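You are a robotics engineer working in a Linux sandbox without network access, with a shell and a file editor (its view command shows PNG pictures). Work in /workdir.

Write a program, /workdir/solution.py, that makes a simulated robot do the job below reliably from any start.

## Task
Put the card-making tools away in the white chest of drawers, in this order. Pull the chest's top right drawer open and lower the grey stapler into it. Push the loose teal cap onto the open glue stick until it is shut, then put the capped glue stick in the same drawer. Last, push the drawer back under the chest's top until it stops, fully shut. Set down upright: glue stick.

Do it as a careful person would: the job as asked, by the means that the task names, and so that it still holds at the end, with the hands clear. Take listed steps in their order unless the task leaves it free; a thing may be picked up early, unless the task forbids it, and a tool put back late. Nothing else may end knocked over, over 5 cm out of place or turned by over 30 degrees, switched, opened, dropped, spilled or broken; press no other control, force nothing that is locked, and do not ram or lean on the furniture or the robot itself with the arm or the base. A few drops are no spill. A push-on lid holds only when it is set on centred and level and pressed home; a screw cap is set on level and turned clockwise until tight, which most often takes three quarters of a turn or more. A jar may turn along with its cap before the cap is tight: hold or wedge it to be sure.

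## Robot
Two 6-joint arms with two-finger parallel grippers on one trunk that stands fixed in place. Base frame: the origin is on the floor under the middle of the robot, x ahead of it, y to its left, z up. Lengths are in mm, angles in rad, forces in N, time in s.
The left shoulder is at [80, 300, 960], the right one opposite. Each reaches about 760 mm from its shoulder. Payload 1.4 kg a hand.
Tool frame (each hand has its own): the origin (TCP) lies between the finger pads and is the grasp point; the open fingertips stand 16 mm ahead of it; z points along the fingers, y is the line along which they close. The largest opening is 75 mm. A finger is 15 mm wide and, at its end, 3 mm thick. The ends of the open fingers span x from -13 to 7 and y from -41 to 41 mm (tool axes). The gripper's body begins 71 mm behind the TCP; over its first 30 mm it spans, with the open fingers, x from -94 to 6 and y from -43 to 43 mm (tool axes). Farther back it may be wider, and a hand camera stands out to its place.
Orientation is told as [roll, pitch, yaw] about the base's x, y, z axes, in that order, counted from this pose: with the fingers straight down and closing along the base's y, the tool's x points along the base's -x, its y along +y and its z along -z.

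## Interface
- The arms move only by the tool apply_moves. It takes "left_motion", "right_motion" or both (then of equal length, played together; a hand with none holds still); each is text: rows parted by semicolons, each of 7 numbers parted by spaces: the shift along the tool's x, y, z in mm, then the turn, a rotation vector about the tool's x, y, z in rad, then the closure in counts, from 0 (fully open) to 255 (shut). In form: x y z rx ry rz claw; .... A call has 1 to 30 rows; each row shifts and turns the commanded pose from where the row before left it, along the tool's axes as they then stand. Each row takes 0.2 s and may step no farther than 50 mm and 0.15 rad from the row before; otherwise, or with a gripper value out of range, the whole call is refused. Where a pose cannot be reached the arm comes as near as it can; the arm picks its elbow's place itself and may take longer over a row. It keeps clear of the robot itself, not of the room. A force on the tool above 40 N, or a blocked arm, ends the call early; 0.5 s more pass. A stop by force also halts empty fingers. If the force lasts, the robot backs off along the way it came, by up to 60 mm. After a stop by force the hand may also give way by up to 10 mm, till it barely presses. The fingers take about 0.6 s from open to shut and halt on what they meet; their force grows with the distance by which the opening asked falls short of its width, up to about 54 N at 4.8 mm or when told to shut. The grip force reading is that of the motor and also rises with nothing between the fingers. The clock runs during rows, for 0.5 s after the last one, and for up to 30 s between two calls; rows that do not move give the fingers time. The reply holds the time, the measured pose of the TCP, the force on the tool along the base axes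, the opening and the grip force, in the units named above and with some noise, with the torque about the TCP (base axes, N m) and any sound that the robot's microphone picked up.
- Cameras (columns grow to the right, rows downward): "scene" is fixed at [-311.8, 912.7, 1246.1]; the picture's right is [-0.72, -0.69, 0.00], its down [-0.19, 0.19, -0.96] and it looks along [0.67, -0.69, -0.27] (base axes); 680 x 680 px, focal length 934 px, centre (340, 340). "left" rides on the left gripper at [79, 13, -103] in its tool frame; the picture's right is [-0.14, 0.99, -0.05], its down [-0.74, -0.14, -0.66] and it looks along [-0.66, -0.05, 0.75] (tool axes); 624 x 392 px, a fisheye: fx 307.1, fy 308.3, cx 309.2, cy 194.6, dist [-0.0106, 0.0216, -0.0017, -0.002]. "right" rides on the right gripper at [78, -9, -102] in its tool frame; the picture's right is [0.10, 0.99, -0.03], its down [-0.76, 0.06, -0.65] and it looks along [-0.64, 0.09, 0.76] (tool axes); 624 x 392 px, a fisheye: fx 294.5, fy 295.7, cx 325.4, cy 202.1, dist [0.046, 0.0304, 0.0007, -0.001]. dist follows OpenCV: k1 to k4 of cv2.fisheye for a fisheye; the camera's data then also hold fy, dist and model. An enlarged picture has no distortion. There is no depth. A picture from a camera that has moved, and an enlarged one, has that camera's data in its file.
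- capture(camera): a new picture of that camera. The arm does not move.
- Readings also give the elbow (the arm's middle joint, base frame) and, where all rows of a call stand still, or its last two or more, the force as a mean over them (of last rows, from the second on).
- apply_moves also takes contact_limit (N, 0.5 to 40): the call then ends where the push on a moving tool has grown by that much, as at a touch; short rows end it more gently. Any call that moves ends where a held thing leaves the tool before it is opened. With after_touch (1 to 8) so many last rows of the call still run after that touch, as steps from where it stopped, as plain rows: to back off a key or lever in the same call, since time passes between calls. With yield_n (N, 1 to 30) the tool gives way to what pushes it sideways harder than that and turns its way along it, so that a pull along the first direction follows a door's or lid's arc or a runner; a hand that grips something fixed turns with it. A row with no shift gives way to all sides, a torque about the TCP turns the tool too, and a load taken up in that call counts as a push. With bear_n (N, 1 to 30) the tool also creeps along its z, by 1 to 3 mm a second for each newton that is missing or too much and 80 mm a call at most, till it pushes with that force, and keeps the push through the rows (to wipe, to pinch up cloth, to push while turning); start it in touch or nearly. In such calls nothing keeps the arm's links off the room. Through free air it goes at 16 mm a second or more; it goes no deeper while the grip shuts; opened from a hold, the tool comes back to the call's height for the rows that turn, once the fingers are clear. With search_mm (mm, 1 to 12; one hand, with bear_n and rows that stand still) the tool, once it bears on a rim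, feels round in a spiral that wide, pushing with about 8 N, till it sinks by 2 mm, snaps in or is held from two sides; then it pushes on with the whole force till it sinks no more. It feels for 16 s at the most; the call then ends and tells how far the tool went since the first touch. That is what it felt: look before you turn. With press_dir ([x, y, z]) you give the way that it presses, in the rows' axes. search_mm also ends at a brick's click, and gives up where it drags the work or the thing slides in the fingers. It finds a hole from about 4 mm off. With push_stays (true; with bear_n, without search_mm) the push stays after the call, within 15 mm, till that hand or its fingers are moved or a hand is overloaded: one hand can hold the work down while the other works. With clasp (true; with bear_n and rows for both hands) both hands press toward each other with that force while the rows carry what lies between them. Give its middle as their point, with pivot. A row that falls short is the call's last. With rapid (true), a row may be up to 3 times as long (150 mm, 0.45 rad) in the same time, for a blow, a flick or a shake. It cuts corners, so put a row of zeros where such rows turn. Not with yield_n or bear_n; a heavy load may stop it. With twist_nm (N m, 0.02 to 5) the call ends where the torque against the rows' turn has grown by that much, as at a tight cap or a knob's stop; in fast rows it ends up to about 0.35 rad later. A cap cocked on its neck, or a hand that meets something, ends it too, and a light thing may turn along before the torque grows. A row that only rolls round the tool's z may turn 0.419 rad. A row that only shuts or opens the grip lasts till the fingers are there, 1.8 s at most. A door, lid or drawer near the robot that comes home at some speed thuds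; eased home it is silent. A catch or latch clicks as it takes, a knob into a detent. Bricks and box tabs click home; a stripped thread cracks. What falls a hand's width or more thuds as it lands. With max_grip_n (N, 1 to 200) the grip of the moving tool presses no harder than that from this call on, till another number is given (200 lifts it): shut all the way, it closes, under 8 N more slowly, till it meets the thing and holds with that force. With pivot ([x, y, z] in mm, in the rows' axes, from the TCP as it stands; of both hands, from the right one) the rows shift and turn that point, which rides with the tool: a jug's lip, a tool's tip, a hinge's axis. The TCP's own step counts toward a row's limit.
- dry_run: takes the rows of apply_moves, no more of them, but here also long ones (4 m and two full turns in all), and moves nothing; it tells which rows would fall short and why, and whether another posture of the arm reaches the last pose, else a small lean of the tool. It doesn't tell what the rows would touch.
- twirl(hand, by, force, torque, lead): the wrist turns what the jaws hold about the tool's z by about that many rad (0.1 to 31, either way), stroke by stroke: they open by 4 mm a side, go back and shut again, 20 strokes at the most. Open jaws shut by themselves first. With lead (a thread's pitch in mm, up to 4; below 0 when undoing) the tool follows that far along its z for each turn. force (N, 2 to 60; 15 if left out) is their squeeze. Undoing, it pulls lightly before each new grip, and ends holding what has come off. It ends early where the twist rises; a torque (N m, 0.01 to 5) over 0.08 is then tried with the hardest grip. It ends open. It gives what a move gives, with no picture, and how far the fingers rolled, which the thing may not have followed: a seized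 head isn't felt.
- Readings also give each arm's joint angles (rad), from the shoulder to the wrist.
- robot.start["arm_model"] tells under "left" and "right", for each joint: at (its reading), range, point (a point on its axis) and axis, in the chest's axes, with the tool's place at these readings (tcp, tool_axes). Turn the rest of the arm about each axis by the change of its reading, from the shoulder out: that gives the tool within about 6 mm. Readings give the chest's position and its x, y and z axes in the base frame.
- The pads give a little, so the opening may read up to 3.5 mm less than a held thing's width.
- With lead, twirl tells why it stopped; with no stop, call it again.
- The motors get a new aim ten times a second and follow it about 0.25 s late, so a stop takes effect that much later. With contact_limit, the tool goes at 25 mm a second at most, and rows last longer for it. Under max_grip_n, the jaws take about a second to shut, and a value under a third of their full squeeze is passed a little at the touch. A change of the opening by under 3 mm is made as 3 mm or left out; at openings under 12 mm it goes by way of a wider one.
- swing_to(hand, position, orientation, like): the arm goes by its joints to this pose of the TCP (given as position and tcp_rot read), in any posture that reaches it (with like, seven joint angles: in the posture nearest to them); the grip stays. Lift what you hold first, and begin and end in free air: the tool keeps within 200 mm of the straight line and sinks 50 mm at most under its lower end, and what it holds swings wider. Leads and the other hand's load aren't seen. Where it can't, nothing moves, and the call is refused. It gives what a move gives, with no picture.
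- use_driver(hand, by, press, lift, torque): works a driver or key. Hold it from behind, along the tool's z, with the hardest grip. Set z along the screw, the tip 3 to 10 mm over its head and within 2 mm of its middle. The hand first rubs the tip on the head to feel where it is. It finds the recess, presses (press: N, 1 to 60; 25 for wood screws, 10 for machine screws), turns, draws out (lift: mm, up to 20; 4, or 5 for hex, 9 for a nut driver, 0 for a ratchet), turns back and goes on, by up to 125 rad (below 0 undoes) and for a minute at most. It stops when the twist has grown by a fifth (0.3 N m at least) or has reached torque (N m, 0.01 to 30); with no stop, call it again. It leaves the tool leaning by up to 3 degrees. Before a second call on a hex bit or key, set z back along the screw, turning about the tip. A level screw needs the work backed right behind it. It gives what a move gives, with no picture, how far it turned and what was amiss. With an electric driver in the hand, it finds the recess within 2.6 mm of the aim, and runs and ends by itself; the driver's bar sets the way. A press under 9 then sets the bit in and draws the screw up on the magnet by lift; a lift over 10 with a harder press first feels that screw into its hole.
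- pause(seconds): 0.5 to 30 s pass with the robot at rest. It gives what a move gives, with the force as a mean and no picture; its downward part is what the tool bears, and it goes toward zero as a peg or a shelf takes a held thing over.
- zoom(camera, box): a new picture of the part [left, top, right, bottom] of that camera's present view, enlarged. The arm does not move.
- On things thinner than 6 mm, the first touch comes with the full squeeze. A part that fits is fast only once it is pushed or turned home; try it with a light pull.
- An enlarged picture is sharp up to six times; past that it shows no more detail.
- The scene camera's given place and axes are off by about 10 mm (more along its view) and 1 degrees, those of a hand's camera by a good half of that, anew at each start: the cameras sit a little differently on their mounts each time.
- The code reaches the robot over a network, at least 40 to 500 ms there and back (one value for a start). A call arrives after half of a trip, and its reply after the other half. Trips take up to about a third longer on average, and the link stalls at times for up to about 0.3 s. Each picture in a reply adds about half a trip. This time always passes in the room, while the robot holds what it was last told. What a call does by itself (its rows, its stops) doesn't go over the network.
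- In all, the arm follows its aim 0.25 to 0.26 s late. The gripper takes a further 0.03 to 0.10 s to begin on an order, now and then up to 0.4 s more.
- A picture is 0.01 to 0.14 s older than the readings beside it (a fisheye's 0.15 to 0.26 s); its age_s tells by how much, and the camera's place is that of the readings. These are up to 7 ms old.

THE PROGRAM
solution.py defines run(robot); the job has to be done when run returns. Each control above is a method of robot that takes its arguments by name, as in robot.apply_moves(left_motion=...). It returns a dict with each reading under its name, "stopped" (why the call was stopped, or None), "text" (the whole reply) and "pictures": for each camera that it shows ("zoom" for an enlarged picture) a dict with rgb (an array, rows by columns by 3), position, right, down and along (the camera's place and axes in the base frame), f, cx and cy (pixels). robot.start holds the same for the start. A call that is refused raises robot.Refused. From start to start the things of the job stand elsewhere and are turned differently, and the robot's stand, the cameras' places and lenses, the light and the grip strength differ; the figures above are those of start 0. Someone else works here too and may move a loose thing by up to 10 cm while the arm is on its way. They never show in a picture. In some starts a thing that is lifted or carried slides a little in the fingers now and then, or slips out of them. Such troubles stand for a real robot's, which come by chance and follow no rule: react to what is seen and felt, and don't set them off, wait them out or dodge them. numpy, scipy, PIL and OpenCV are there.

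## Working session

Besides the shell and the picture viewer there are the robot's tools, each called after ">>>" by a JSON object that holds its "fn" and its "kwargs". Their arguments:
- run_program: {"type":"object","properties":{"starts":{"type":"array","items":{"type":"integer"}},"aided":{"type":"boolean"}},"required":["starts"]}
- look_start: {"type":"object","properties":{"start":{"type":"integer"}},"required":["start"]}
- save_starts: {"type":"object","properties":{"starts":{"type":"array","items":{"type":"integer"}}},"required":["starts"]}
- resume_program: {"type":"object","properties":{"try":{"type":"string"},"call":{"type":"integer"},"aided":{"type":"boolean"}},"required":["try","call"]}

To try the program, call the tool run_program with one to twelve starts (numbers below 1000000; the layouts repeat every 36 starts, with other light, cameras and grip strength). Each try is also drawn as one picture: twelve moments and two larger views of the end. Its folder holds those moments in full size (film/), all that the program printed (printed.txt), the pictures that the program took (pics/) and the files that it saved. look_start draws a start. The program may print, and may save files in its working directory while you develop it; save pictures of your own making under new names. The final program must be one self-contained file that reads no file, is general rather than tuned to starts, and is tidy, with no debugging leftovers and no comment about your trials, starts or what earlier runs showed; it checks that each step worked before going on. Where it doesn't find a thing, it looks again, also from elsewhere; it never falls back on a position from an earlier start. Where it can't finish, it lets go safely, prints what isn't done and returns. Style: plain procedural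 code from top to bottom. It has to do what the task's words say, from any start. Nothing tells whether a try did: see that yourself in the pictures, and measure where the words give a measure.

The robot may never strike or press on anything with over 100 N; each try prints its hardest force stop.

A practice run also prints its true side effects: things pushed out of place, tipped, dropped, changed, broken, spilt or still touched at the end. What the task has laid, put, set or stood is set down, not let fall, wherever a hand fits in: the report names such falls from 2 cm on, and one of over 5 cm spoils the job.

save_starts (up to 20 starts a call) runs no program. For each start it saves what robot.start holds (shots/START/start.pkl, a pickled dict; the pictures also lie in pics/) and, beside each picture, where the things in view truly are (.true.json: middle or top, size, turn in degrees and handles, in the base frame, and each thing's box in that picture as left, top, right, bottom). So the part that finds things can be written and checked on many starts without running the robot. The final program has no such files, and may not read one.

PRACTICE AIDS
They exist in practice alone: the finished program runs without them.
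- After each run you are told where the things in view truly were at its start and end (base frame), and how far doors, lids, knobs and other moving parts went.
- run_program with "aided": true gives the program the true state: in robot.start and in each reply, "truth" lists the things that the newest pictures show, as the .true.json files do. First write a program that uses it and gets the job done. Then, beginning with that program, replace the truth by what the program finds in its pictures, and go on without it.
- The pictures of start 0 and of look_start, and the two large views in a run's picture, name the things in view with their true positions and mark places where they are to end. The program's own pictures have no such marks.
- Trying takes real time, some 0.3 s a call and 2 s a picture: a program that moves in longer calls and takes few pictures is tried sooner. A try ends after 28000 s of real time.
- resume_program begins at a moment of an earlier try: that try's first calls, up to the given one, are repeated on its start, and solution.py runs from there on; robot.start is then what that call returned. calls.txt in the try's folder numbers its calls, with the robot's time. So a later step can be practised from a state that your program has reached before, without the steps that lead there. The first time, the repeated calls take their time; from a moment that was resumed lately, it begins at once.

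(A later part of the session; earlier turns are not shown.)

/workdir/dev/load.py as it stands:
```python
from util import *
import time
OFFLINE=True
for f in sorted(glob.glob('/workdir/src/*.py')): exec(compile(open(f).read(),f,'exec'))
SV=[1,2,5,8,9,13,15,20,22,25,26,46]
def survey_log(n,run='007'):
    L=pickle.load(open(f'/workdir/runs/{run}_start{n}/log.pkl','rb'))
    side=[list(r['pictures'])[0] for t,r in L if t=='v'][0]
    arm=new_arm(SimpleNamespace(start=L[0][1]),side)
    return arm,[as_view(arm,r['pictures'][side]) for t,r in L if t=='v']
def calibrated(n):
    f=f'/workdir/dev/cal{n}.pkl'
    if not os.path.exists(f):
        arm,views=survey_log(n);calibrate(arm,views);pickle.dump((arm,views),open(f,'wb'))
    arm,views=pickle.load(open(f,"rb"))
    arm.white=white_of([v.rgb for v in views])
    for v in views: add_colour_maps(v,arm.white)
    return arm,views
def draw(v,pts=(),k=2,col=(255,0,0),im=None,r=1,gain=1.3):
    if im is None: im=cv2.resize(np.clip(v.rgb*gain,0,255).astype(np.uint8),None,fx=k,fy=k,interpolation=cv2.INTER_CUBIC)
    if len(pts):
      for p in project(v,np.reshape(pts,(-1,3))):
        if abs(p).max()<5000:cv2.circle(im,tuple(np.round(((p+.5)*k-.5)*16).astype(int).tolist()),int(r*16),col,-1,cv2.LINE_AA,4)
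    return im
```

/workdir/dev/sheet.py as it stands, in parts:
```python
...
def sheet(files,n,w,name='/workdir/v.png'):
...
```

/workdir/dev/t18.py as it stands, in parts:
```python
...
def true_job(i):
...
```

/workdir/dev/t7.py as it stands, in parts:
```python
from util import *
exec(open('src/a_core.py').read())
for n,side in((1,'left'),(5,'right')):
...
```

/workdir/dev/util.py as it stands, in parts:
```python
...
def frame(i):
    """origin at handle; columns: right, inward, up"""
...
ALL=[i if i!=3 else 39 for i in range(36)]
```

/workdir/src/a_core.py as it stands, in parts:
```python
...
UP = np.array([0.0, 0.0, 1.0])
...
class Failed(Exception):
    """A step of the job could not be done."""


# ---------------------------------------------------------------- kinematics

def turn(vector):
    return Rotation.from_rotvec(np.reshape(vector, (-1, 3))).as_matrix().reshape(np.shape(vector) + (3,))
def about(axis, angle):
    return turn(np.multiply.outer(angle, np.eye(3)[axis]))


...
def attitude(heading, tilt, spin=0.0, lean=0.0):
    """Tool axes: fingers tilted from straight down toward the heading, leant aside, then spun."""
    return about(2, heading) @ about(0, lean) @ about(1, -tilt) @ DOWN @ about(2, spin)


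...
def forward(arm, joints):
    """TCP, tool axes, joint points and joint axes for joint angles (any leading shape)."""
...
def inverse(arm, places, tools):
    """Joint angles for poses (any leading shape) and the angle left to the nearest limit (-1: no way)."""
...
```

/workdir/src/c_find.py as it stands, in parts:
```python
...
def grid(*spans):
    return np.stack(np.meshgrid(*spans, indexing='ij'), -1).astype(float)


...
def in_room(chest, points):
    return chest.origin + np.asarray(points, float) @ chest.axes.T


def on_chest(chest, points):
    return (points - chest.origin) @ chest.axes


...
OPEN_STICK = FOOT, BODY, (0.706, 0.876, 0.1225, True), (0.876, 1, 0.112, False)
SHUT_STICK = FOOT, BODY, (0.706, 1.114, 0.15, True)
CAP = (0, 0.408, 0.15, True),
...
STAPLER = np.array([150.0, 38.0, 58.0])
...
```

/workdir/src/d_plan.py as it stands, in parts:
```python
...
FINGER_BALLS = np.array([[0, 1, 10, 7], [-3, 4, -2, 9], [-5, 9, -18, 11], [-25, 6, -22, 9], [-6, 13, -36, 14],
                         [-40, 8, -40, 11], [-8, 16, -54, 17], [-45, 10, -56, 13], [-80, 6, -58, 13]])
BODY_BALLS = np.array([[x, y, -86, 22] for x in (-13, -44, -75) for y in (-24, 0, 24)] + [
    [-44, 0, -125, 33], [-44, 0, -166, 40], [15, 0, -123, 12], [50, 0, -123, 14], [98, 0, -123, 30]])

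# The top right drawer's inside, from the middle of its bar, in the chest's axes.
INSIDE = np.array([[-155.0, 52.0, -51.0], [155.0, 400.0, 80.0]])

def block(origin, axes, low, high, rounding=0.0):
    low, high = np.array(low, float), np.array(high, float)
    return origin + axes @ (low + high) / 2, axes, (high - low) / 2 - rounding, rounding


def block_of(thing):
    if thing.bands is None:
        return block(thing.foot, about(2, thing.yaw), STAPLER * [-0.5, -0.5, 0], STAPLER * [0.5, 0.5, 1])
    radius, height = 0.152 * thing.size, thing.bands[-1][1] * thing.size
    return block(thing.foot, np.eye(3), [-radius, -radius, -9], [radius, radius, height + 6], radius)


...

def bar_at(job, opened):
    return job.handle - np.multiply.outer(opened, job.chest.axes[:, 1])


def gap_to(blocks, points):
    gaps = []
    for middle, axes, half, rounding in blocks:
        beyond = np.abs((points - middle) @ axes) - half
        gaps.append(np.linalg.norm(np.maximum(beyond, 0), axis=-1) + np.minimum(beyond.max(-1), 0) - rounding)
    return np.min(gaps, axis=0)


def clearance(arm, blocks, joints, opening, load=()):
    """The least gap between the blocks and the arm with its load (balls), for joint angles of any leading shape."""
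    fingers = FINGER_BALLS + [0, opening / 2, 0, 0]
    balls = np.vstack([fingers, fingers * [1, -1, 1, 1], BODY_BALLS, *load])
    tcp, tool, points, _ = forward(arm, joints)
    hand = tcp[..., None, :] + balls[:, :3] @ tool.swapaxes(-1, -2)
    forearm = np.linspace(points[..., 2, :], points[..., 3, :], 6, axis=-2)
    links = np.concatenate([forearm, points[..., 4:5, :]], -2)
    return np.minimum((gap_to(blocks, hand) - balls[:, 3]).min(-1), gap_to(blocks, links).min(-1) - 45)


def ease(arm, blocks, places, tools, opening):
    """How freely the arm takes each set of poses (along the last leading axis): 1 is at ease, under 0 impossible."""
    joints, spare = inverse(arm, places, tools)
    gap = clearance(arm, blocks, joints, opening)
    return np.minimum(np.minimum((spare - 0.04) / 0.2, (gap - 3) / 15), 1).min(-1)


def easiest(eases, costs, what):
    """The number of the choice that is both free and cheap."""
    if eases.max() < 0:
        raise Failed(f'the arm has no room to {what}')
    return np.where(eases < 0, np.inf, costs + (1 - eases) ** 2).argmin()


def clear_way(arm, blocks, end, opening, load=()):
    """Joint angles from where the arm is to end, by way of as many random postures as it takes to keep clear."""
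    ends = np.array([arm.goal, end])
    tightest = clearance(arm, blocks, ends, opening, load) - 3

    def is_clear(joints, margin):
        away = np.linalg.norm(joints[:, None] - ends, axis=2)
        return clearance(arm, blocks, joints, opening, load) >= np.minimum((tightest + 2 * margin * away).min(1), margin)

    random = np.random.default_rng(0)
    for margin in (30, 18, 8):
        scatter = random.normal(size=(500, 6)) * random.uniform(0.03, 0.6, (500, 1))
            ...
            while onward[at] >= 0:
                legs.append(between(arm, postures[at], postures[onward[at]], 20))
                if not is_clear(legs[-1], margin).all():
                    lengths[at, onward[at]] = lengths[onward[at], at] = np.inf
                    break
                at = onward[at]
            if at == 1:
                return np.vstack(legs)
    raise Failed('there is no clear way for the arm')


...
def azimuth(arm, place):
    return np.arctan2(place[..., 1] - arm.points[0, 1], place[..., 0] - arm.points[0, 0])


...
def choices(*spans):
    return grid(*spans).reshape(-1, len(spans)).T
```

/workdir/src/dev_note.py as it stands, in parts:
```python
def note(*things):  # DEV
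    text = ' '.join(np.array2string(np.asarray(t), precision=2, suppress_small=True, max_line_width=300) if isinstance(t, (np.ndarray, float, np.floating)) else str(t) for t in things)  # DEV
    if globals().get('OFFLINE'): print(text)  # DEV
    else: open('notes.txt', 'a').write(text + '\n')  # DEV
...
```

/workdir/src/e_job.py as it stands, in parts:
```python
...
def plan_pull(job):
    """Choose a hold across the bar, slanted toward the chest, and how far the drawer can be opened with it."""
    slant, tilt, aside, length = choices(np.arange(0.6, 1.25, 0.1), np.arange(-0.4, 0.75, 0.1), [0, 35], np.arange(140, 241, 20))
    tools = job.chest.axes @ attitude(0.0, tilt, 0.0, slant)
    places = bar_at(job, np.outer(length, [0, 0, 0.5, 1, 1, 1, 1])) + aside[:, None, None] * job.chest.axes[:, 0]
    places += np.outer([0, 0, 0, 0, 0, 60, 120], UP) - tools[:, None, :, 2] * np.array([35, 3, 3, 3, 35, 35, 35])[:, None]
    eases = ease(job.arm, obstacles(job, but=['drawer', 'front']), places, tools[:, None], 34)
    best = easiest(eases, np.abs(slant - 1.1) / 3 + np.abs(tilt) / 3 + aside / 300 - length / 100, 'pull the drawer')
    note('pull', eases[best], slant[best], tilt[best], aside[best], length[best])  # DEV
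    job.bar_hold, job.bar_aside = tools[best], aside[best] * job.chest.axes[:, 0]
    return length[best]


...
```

View /workdir/v.png

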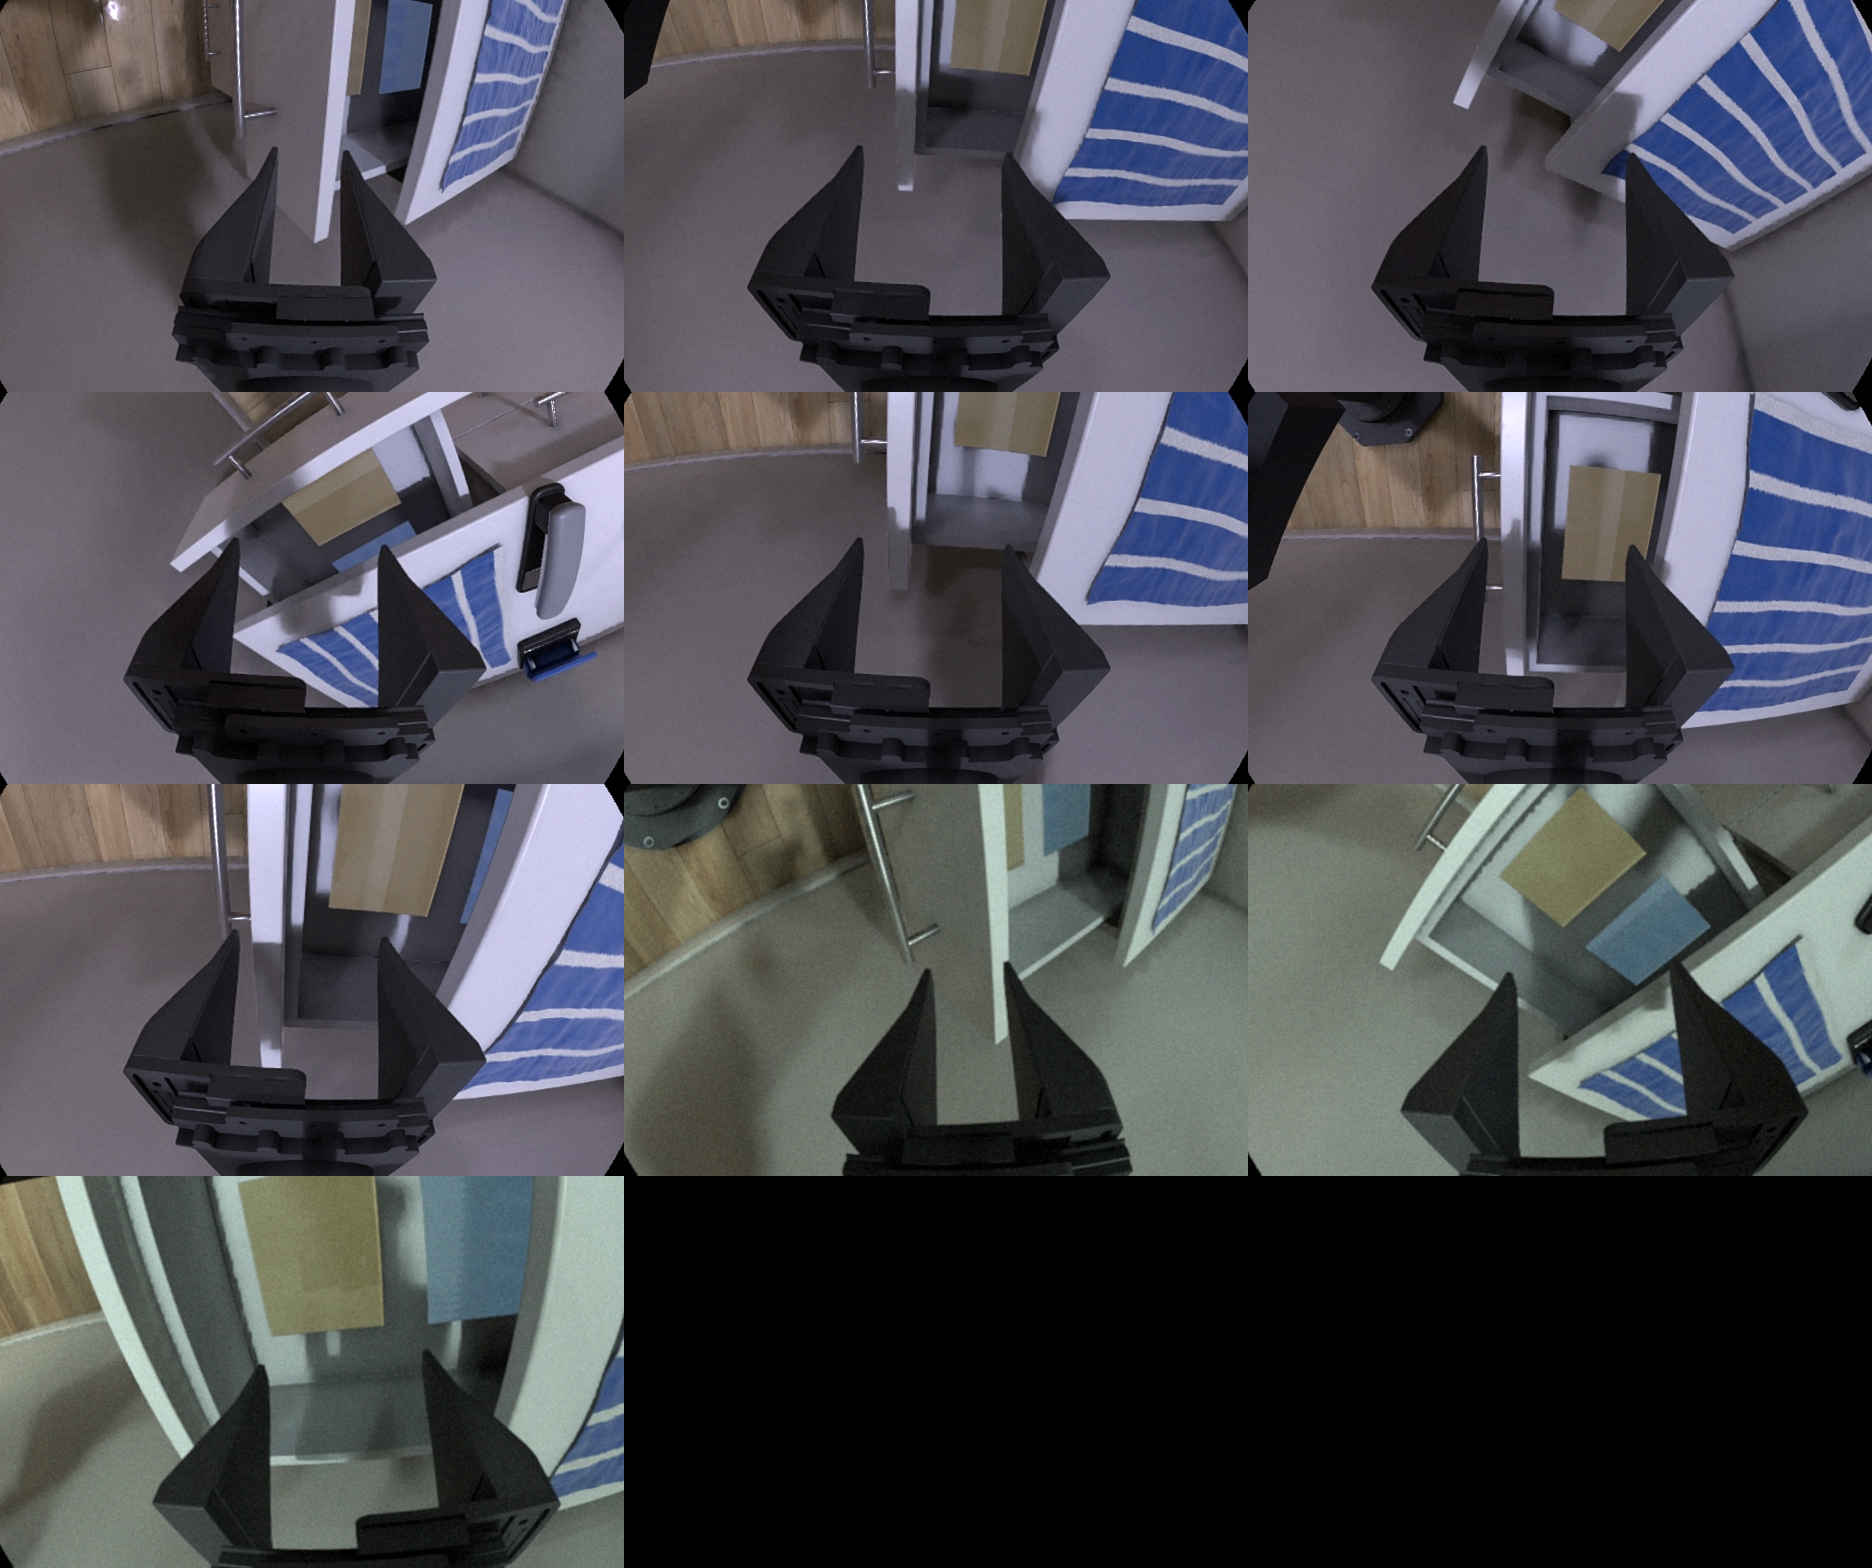

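```bash
cd /workdir/dev; cat > t20.py <<'E'
from load import *
ims=[]
def box(lo,hi):
    P=[]
    for ax in range(3):
        for a in (0,1):
            for b in (0,1):
                p=np.array([lo,hi],float);o=[k for k in range(3) if k!=ax];p[:,o[0]]=p[a,o[0]];p[:,o[1]]=p[b,o[1]];P.append(np.linspace(*p,int(abs(p[1,ax]-p[0,ax])/8)+2))
    return np.vstack(P)
for n,ks,op in ((53,(2,4),133.9),(58,(0,1),231.9)):
    job,log,vs,T=pickle.load(open(f'/workdir/runs/013_start{n}/log.pkl','rb'));h,F=frame(n)
    for k in T:
        if 'folder' in k or 'inside' in k:print(k,(np.array(T[k].get('centre',T[k].get('top')))-h)@F+[0,op,0])
    for k in ks:
        v=vs[k];f=lambda P:bar_at(job,op)+P@job.chest.axes.T
        im=draw(v,f(box([-134.5,62,-51],[134.5,406,40])),k=2,r=1.2)
        draw(v,f(box([-177,32,-84],[177,50,84])),k=2,im=im,col=(0,255,0),r=1.2);draw(v,f(box([-73,89,-47],[73,197,-47])),k=2,im=im,col=(0,255,255),r=1.2)
        draw(v,in_room(job.chest,box([-366,0,-22],[366,430,0])),k=2,im=im,col=(255,0,255),r=1.2);draw(v,f(np.linspace([-84,0,0],[84,0,0],20)),k=2,im=im,col=(255,255,0),r=1.2)
        ims.append(im[:620,200:1100])
sheet(ims,2,900)
E
python t20.py
```

```text
brick folder flap [  0.11 149.46 -47.  ]
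brick embossing folder [  0.11 149.46 -49.  ]
top right craft chest drawer inside [  0.04 239.26 -50.  ]
wave folder flap [  0.47 300.07 -47.  ]
wave embossing folder [  0.47 300.07 -49.  ]
top right craft chest drawer inside [ -0.66 239.68 -50.  ]
brick folder flap [ -0.49 149.88 -47.  ]
brick embossing folder [ -0.49 149.88 -49.  ]
wave folder flap [  0.4  299.78 -47.  ]
wave embossing folder [  0.4  299.78 -49.  ]
```

View /workdir/v.png

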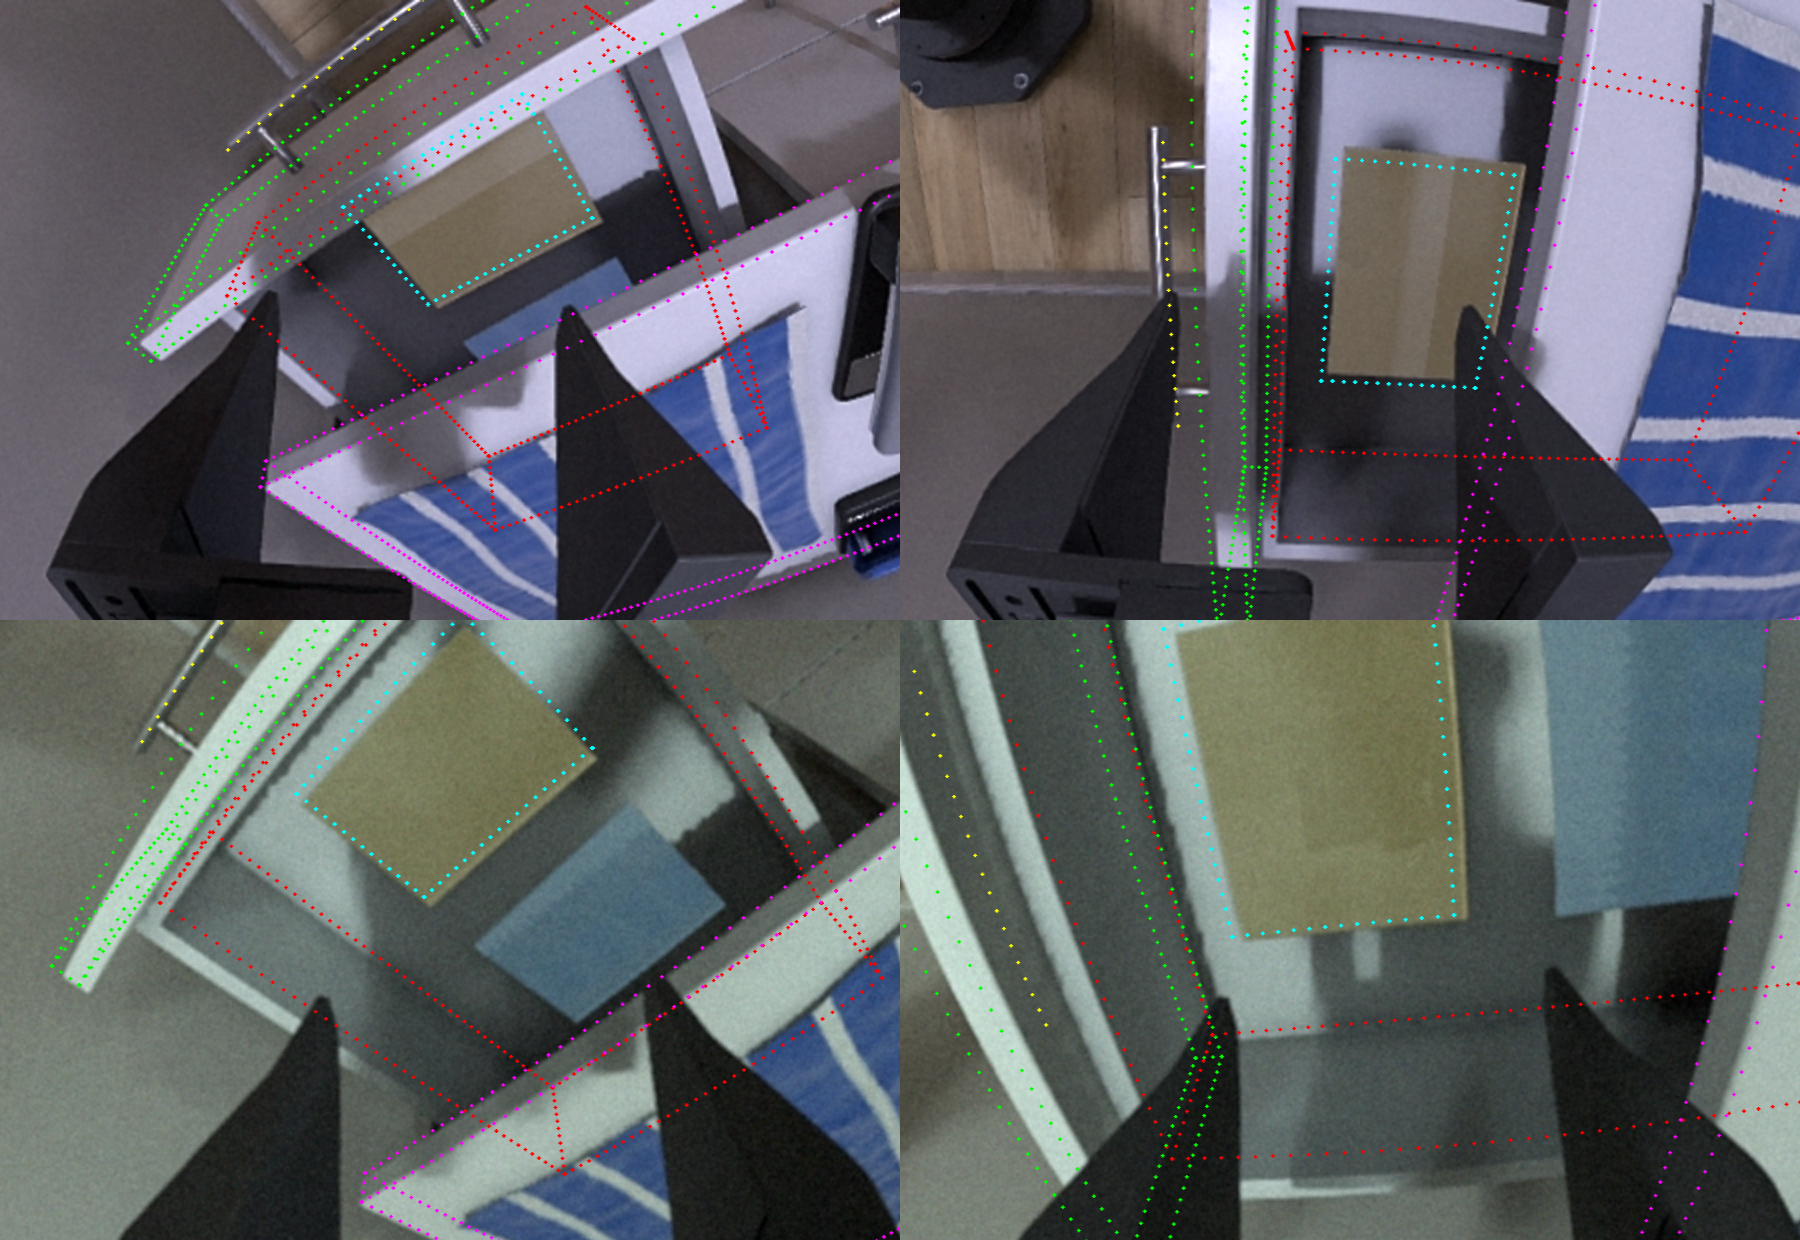

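```bash
cd /workdir
cd dev; python - <<'E'
from t18 import *
for i in ALL:
    j=true_job(i);c=j.chest;f=lambda p:str(on_chest(c,p)[:2].round().astype(int));s=j.things['stapler'];r=lambda t:int(np.linalg.norm((t.foot-j.arm.points[0])[:2]))
    print(i,j.arm.side[0],'base',f(j.arm.points[0]),'stap',f(s.foot),int(np.degrees(s.yaw-c.yaw)%180),r(s),int((np.degrees(s.yaw-azimuth(j.arm,s.foot))+90)%180-90),*[(n[0]+f(t.foot)+str(r(t))) for n,t in j.things.items() if t.bands],int(j.things['cap'].size))
E
```

```text
0 l base [-221 -241] stap [-84  87] 98 356 31 g[-154  109]356 c[-257   53]296 88
1 l base [-268 -238] stap [-99 151] 106 424 40 g[-220  118]359 c[-261   65]302 92
2 l base [-264 -244] stap [-103  144] 104 419 36 g[-282  113]357 c[-269   52]295 81
39 l base [-195 -401] stap [-68  97] 76 513 0 g[-138   77]480 c[-263   65]470 81
4 l base [-335 -292] stap [ 1 62] 89 488 43 g[-315   40]333 c[-263   70]369 80
5 r base [   9 -487] stap [-151   89] 104 598 0 g[-311   46]621 c[-264   65]616 83
6 r base [ -62 -407] stap [-55  59] 57 466 -31 g[-224  109]540 c[-268   50]501 87
7 l base [-262 -310] stap [-120  109] 154 441 82 g[-145   17]347 c[-260   45]355 88
8 l base [-264 -301] stap [-59  85] 123 437 61 g[-282   15]317 c[-252   57]358 87
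9 l base [-216 -414] stap [-93  80] 106 509 30 g[-283  148]566 c[-275   52]469 82
10 l base [-266 -251] stap [-91 109] 36 400 -27 g[-218  121]375 c[-272   51]301 79
11 l base [-204 -415] stap [-64  89] 42 523 -31 g[-186  139]555 c[-258   57]475 91
12 r base [ -37 -424] stap [-108   99] 22 527 -75 g[-292   14]506 c[-266   56]531 83
13 l base [-326 -272] stap [-44  80] 102 451 50 g[-312   17]289 c[-270   59]336 89
14 l base [-345 -279] stap [-57  99] 123 475 70 g[-169   36]360 c[-275   55]341 87
15 r base [  23 -487] stap [-96 114] 152 612 51 g[-206  110]638 c[-266   56]614 85
16 l base [-280 -298] stap [-144  107] 60 427 -10 g[-249   15]315 c[-272   56]354 89
17 r base [  23 -431] stap [-12  68] 78 500 -15 g[-148  109]567 c[-266   56]566 86
18 r base [  -7 -479] stap [-89  83] 37 567 -60 g[-315   77]635 c[-266   56]594 88
19 l base [-245 -325] stap [-38 119] 114 490 49 g[-154   75]410 c[-265   62]388 90
20 r base [ -28 -458] stap [-110  114] 3 577 85 g[-263  150]651 c[-266   56]566 89
21 r base [  -4 -502] stap [-61  28] 0 533 84 g[-48  77]580 c[-266   56]616 81
22 l base [-257 -238] stap [-96  55] 26 334 -34 g[-107  169]434 c[-272   48]286 81
23 r base [ -17 -449] stap [-121  161] 116 618 17 g[-191   78]555 c[-266   56]563 85
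24 l base [-288 -284] stap [-46 110] 122 462 63 g[-265  162]445 c[-264   66]350 83
25 l base [-181 -396] stap [-78  65] 130 471 52 g[-221   68]464 c[-268   72]475 80
26 r base [ -42 -483] stap [84 16] 0 515 -75 g[-188  141]640 c[-258   55]579 90
27 l base [-214 -420] stap [-97  52] 4 487 -71 g[-273  159]582 c[-270   55]478 83
28 r base [ -12 -492] stap [-65  82] 176 576 81 g[-98 148]645 c[-266   56]604 90
29 l base [-198 -355] stap [-89 145] 106 511 29 g[-217  160]514 c[-254   66]424 92
30 l base [-250 -315] stap [-149   93] 13 420 -62 g[-121  186]517 c[-279   61]377 89
31 l base [-154 -425] stap [-116   75] 13 501 -71 g[-224  100]529 c[-266   63]500 85
32 l base [-252 -344] stap [-31  86] 73 483 10 g[-180  189]538 c[-273   46]390 83
33 l base [-303 -266] stap [-90  80] 81 405 23 g[-191  165]445 c[-278   59]326 79
34 l base [-281 -321] stap [-29 157] 67 540 5 g[-129  156]501 c[-251   54]376 82
35 l base [-253 -302] stap [-65 122] 162 463 -83 g[-172  197]505 c[-265   65]367 86
```

```bash
cd /workdir; python - <<'E'
p='src/d_plan.py';s=open(p).read()
a=s.index("# The top right drawer's inside");b=s.index('def block(')
s=s[:a]+'''# The top right drawer, from the middle of its bar, in the chest's axes: bar, front, walls and floor.
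DRAWER_FLOOR = -50.0
DRAWER = [([-86, -7, -7], [86, 35, 7]), ([-177, 35, -84], [177, 55, 84]), ([-147, 55, -70], [147, 67, 57]),
          ([-147, 55, -70], [-134, 420, 57]), ([134, 55, -70], [147, 420, 57]), ([-147, 55, -70], [147, 420, DRAWER_FLOOR])]


'''+s[b:]
a=s.index('def block_of(');b=s.index('def bar_at(')
s=s[:a]+'''def height_of(thing):
    return STAPLER[2] if thing.bands is None else thing.bands[-1][1] * thing.size


def block_of(thing):
    if thing.bands is None:
        return block(thing.foot, about(2, thing.yaw), STAPLER * [-0.5, -0.5, 0], STAPLER * [0.5, 0.5, 1])
    radius = 0.152 * thing.size
    return block(thing.foot, np.eye(3), [-radius, -radius, -9], [radius, radius, height_of(thing) + 6], radius)


def obstacles(job, but=()):
    """Blocks that the arm keeps off: its stand, the other hand, the chest and the space round it, the things."""
    chest = job.chest
    around = [([-370, 0, -25], [370, 900, 0]), ([-270, -34, -116], [-88, 0, -98]), ([-270, -34, -900], [270, 0, -270]),
              ([378, -900, -900], [900, 900, 900]), ([-900, -900, -900], [-385, 900, -50]),
              ([-900, 10, -900], [-400, 900, 115]), ([-900, 140, 325], [900, 900, 900])]
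    around += [([-365, 8, -900], [365, 900, 0])] * ('drawer' not in but)
    blocks = [block(np.zeros(3), np.eye(3), [-150, -460, 845], [145, 460, 895]),
              block(*forward(job.idle_arm, job.idle_arm.goal)[:2], [-125, -75, -260], [150, 75, 45], 50)]
    blocks += [block(chest.origin, chest.axes, *corners) for corners in around + job.clutter]
    blocks += [block(bar_at(job, job.opened), chest.axes, *corners) for corners in DRAWER if 'drawer' not in but]
    return blocks + [block_of(thing) for name, thing in job.things.items() if name not in but]


'''+s[b:]
a=s.index('def clearance(');b=s.index('def easiest(')
s=s[:a]+'''def clearance(arm, blocks, joints, opening, load=(), low=0.0):
    """The least gap between the blocks and the arm with its load (balls), for joint angles of any leading shape.

    The fingertips and the load may come nearer by low to what is under them.
    """
    fingers = np.repeat(FINGER_BALLS + [0, opening / 2, 0, 0], 2, axis=0)
    fingers[::2, 1] *= -1
    balls = np.vstack([*load, fingers, BODY_BALLS])
    tcp, tool, points, _ = forward(arm, joints)
    hand = tcp[..., None, :] + balls[:, :3] @ tool.swapaxes(-1, -2)
    hand[..., :len(load) + 4, 2] += low
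    forearm = np.linspace(points[..., 2, :], points[..., 3, :], 6, axis=-2)
    links = np.concatenate([forearm, points[..., 4:5, :]], -2)
    return np.minimum((gap_to(blocks, hand) - balls[:, 3]).min(-1), gap_to(blocks, links).min(-1) - 45)


def strain(arm, blocks, places, tools, opening, **held):
    """How hard each set of poses (along the last leading axis) is to take: 0 at ease, 1 barely, inf not at all."""
    joints, spare = inverse(arm, places, tools)
    gap = clearance(arm, blocks, joints, opening, **held)
    lacks = np.maximum([(0.3 - spare.min(-1)) / 0.25, (24 - gap.min(-1)) / 20], 0)
    return np.where(lacks.max(0) > 1, np.inf, (lacks ** 2).sum(0))


'''+s[b:]
a=s.index('def easiest(');b=s.index('def clear_way(')
s=s[:a]+'''def cheapest(costs, what):
    if not np.isfinite(costs).any():
        raise NoRoom(f'the arm has no room to {what}')
    return costs.argmin()


'''+s[b:]
s=s.replace("def clear_way(arm, blocks, end, opening, load=()):","def clear_way(arm, blocks, end, opening):").replace("ends, opening, load)","ends, opening)").replace("joints, opening, load) >=","joints, opening) >=")
s=s.replace("raise Failed('there is no clear","raise NoRoom('there is no clear")
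open(p,'w').write(s)
p='src/a_core.py';s=open(p).read()
s=s.replace('''be done."""
''','''be done."""


class NoRoom(Failed):
    """A move was not begun, because the arm can't make it safely."""
''',1)
open(p,'w').write(s)
p='src/e_job.py';s=open(p).read()
s=s.replace('''    eases = ease(job.arm, obstacles(job, but=['drawer', 'front']), places, tools[:, None], 34)
    best = easiest(eases, np.abs(slant - 1.1) / 3 + np.abs(tilt) / 3 + aside / 300 - length / 100, 'pull the drawer')
    note('pull', eases[best],''','''    strains = strain(job.arm, obstacles(job, but=['drawer']), places, tools[:, None], 34)
    best = cheapest(strains + np.abs(slant - 1.1) / 3 + np.abs(tilt) / 3 + aside / 300 - length / 100, 'pull the drawer')
    note('pull', strains[best],''')
open(p,'w').write(s)
E
cat > src/f_move.py <<'E'


# ---------------------------------------------------------------- planning to move a thing

TILTS = np.arange(0, 1.01, 0.1)
LIFT = 25.0


def hold_height(thing):
    """How far over its foot a thing is gripped."""
    return 32.0 if thing.bands is None else thing.size * {CAP: 0.27, OPEN_STICK: 0.53, SHUT_STICK: 0.92}[thing.bands]


def width_of(thing):
    return STAPLER[1] if thing.bands is None else 0.3 * thing.size


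def load_of(thing, tilt):
    """Balls, in tool axes, that cover a thing held at this tilt."""
    radius = width_of(thing) / 2
    along = np.linspace(-1, 1, 7) * (STAPLER[0] / 2 - radius + 3) if thing.bands is None else [0]
    middles = grid(along, [0], np.linspace(radius, height_of(thing) - radius, 3) - hold_height(thing)).reshape(-1, 3)
    return np.c_[middles @ attitude(0.0, tilt), np.full(len(middles), radius)]


def over(thing, foot, tools):
    """The TCP's place from which the fingers, still clear of a thing, point at where it is gripped."""
    return foot + hold_height(thing) * UP - (height_of(thing) - hold_height(thing) + 38) * tools[..., 2]


def ways_to_take(job, name, opening):
    """For each of the tilts: the cost of the best grasp, and its tool axes."""
    thing = job.things[name]
    if thing.bands is None:
        tilt, end, skew, lean = choices(TILTS, [0, np.pi], np.arange(-0.6, 0.61, 0.15), [-0.2, 0, 0.2])
        heading, costs = thing.yaw + end + skew, 3 * np.abs(skew) + 3 * np.abs(lean)
    else:
        tilt, skew, lean = choices(TILTS, np.arange(-1.5, 1.51, 0.15), [0])
        heading, costs = azimuth(job.arm, thing.foot) + skew, skew ** 2 / 4
    tools = attitude(heading, tilt, 0.0, lean)
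    place = thing.foot + hold_height(thing) * UP
    places = np.stack(np.broadcast_arrays(over(thing, thing.foot, tools), place, place + LIFT * UP), 1)
    costs = (costs + strain(job.arm, obstacles(job, [name]), places, tools[:, None], opening, low=18)).reshape(len(TILTS), -1)
    return costs.min(1), tools.reshape(len(TILTS), -1, 3, 3)[range(len(TILTS)), costs.argmin(1)]


def way_to_put(job, name, tilt, spots, costs):
    """The cost of the best way to set a thing, held at this tilt, on one of the spots; that spot; the tool axes."""
    thing, blocks = job.things[name], obstacles(job, [name])
    load = load_of(thing, tilt)
    number, skew = choices(range(len(spots)), np.arange(-1.6, 1.61, 0.1 if thing.bands is None else 0.4))
    feet, costs = spots[number.astype(int)], costs[number.astype(int)] + skew ** 2 / 10
    tools = attitude(azimuth(job.arm, feet) + skew, tilt)
    place = feet + hold_height(thing) * UP
    places = np.linspace(place, place + (job.chest.origin[2] + LIFT - feet[:, 2:]) * UP, 4, axis=1)
    balls = places[:, :, None] + 18 * UP + (load[:, :3] @ tools.swapaxes(1, 2))[:, None]
    fits = np.isfinite(costs) & ((gap_to(blocks, balls) - load[:, 3]).min((1, 2)) > 8)
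    costs[~fits] = np.inf
    if fits.any():
        costs[fits] += strain(job.arm, blocks, places[fits], tools[fits, None], width_of(thing) + 16, load=load, low=18)
    return costs.min(), feet[costs.argmin()], tools[costs.argmin()]


def plan_move(job, name, spots, costs):
    """A grasp from which the thing can be set on one of the spots: its tool axes and its tilt."""
    takes, tools = ways_to_take(job, name, min(75, width_of(job.things[name]) + 32))
    takes += (TILTS - 0.2) ** 2
    totals = np.full(len(TILTS), np.inf)
    for k in takes.argsort():
        if takes[k] < totals.min():
            totals[k] = takes[k] + way_to_put(job, name, TILTS[k], spots, costs)[0]
    best = cheapest(totals, f'move the {name}')
    note('move', name, TILTS[best], takes[best], totals[best])  # DEV
    return tools[best], TILTS[best]


def spots_in_drawer(job):
    spots = grid(np.arange(-104, 105, 13), np.arange(90, job.opened - 45, 8), [DRAWER_FLOOR]).reshape(-1, 3)
    return bar_at(job, job.opened) + spots @ job.chest.axes.T
E
cat > dev/t21.py <<'E'
from t18 import *
import load;load.note=lambda *a:None
for i in ALL:
    j=true_job(i);t=time.time();L=plan_pull(j);j.opened=L-6;print(i,int(L),end=' ')
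    takes,tools=ways_to_take(j,'stapler',70);S=spots_in_drawer(j)
    puts=np.array([way_to_put(j,'stapler',t,S,np.zeros(len(S)))[0] for t in TILTS[:8]]) if len(S) else np.zeros(0)
    f=lambda a:' '.join('%3.1f'%v if v<99 else ' - ' for v in a)
    print(f(takes),'|',f(puts),round(time.time()-t,1))
E
cd dev; python t21.py
```

```text
0 240 2.0 2.3 1.5 1.0 0.9 0.8 0.7 0.4 0.2 0.1 0.1 | 0.1 0.1 0.1 0.1 0.1 0.3 0.3 0.4 12.3
1 240 2.5 3.4  -   -  1.1 0.1 0.0 0.0 0.1  -   -  | 0.2 0.1 0.1 0.1 0.1 0.3 0.3 0.4 12.4
2 240 2.5 3.1  -  1.9 1.0 0.0 0.0 0.0 0.1 1.4  -  | 0.2 0.2 0.1 0.1 0.1 0.3 0.4 0.4 12.7
39 240  -   -  2.1 0.9 1.2 1.5 1.9 2.4 2.3 2.2 2.1 | 0.5 0.5 0.2 0.1 0.1 0.3 0.5 0.5 12.9
4 240 1.8 0.7 0.4 0.0 0.0 0.0 0.0 0.0 0.0 0.0 0.0 |  -   -   -   -   -  1.3 0.5 0.5 14.3
5 200  -   -   -   -   -   -  0.0 0.0 0.0 0.0 0.0 | 0.4 0.3 0.3 0.2 0.6 1.0 1.1  -  6.3
6 180 1.5 0.6 0.1 0.0 0.0 0.0 0.0 0.0 0.0 0.0 0.0 |  -   -   -   -   -   -   -   -  3.4
7 240 1.0 1.3 1.2 1.0 0.8 0.7 0.7 0.8 1.1 2.9  -  | 0.6 0.6 0.2 0.1 0.1 0.3 0.4 0.4 13.4
8 240 0.6 0.7 0.3 0.0 0.0 0.0 0.0 0.0 0.0 0.0 0.1 | 0.5 0.5 0.2 0.1 0.1 0.3 0.3 0.4 13.4
9 240 2.9 1.9 0.6 0.0 0.0 0.0 0.0 0.0 0.0 0.0 0.0 | 1.1 0.7 0.9 0.6 0.2 0.3 0.5 0.5 13.3
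10 240 1.5 0.8 0.6 0.6 0.4 0.0 0.0 0.0 0.1 1.6 2.2 | 0.2 0.2 0.1 0.1 0.1 0.3 0.3 0.4 12.7
11 240 2.9 2.3 0.7 0.6 0.0 0.0 0.0 0.0 0.0 0.6 1.0 | 0.8 0.7 0.5 0.1 0.1 0.2 0.5 0.5 13.1
12 180 0.6 0.7 0.6 0.6 0.6 0.7 0.9 1.0 1.3 2.0 2.7 |  -   -   -   -   -   -   -   -  3.4
13 240 1.1 0.9 0.1 0.0 0.0 0.0 0.0 0.0 0.0 0.0 0.0 |  -  1.1  -   -   -  0.4 0.3 0.4 13.9
14 240 0.7 0.9 0.6 0.6 0.1 0.0 0.0 0.0 0.0 0.2 0.6 |  -   -   -   -   -   -  0.5 0.5 14.2
15 180  -   -   -   -   -   -  1.8 0.6 0.7 2.3  -  |  -   -   -   -   -   -   -   -  3.4
16 240 2.6 1.8 0.8 0.6 0.5 0.5 0.5 0.5 0.5 0.5 1.2 | 0.8 0.6 0.7 0.4 0.1 0.3 0.3 0.4 13.8
17 140  -  2.3 0.7 0.0 0.0 0.0 0.0 0.0 0.0 0.0 0.0 |  0.6
18 200  -   -   -   -  0.8 0.6 0.6 0.5 0.1 0.7 1.0 | 0.3 0.3 0.3 0.2 0.6 0.9 1.0  -  5.9
19 240 1.9 2.0 1.3 0.8 0.1 0.0 0.0 0.0 0.0 0.5 1.3 | 0.3 0.3 0.1 0.1 0.1 0.3 0.4 0.4 12.9
20 200  -   -   -   -   -  2.0 1.6 1.5 1.6  -   -  | 0.3 0.3 0.3 0.2 0.6 1.0 1.1  -  5.9
21 220 2.3 2.9  -   -   -  3.2 2.4 2.1 2.1 2.2 2.2 | 0.2 0.2 0.2 0.2 0.4 0.6 0.8 0.8 8.5
22 240 0.0 0.0 0.0 0.0 0.0 0.0 0.0 0.0 0.0 0.9 3.5 | 0.1 0.1 0.1 0.1 0.1 0.3 0.3 0.4 12.8
23 180  -   -   -   -   -   -   -  0.1 0.1  -   -  |  -   -   -   -   -   -   -   -  3.2
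24 240 0.5 1.2 0.9 0.6 0.0 0.0 0.0 0.0 0.0 0.6 1.2 | 0.9 0.6 0.8 0.5 0.1 0.2 0.4 0.4 13.8
25 240 0.7 0.6 0.4 0.0 0.0 0.0 0.0 0.0 0.0 0.0 0.0 | 0.2 0.2 0.1 0.1 0.1 0.2 0.5 0.5 13.0
26 240 0.6 0.6 0.6 0.6 0.6 0.6 0.6 0.5 0.5 1.1 1.4 | 0.2 0.1 0.1 0.2 0.2 0.3 0.4 0.5 12.8
27 240 0.6 0.6 0.6 0.6 0.5 0.3 0.4 0.8 1.0 1.8 1.9 | 1.1 0.7 1.0 0.6 0.3 0.2 0.5 0.5 13.6
28 220  -   -   -   -   -  1.9 1.5 1.3 1.2 2.7  -  | 0.2 0.2 0.1 0.2 0.3 0.7 0.8 0.8 9.2
29 240 3.3  -   -  1.9 0.8 0.2 0.0 0.0 0.1  -   -  | 0.1 0.1 0.1 0.1 0.1 0.2 0.4 0.4 12.8
30 240 0.6 0.6 0.6 0.4 0.2 0.0 0.6 1.1 1.4 2.3  -  | 0.4 0.3 0.1 0.1 0.1 0.2 0.4 0.4 13.0
31 240 0.6 0.6 0.6 0.6 0.6 0.5 0.5 0.6 1.0 1.8 2.0 | 0.2 0.2 0.1 0.1 0.1 0.3 0.4 0.5 13.2
32 240  -  2.6 0.5 0.0 0.0 0.0 0.0 0.0 0.0 0.0 0.0 | 0.7 0.6 0.4 0.2 0.2 0.3 0.3 0.4 13.2
33 240 2.8 1.7 0.2 0.0 0.0 0.0 0.0 0.0 0.0 0.0 0.0 | 1.1 0.7 0.9 0.7 0.2 0.3 0.3 0.4 13.2
34 240  -   -   -   -  1.3 0.5 0.2 0.3 0.4  -   -  | 1.1 0.7 0.8 0.8 0.2 0.3 0.4 0.4 13.1
35 240 0.6 0.6 0.7 0.6 0.7 0.9 1.1 1.2 1.4  -   -  | 0.3 0.2 0.1 0.1 0.1 0.3 0.3 0.4 12.5
```

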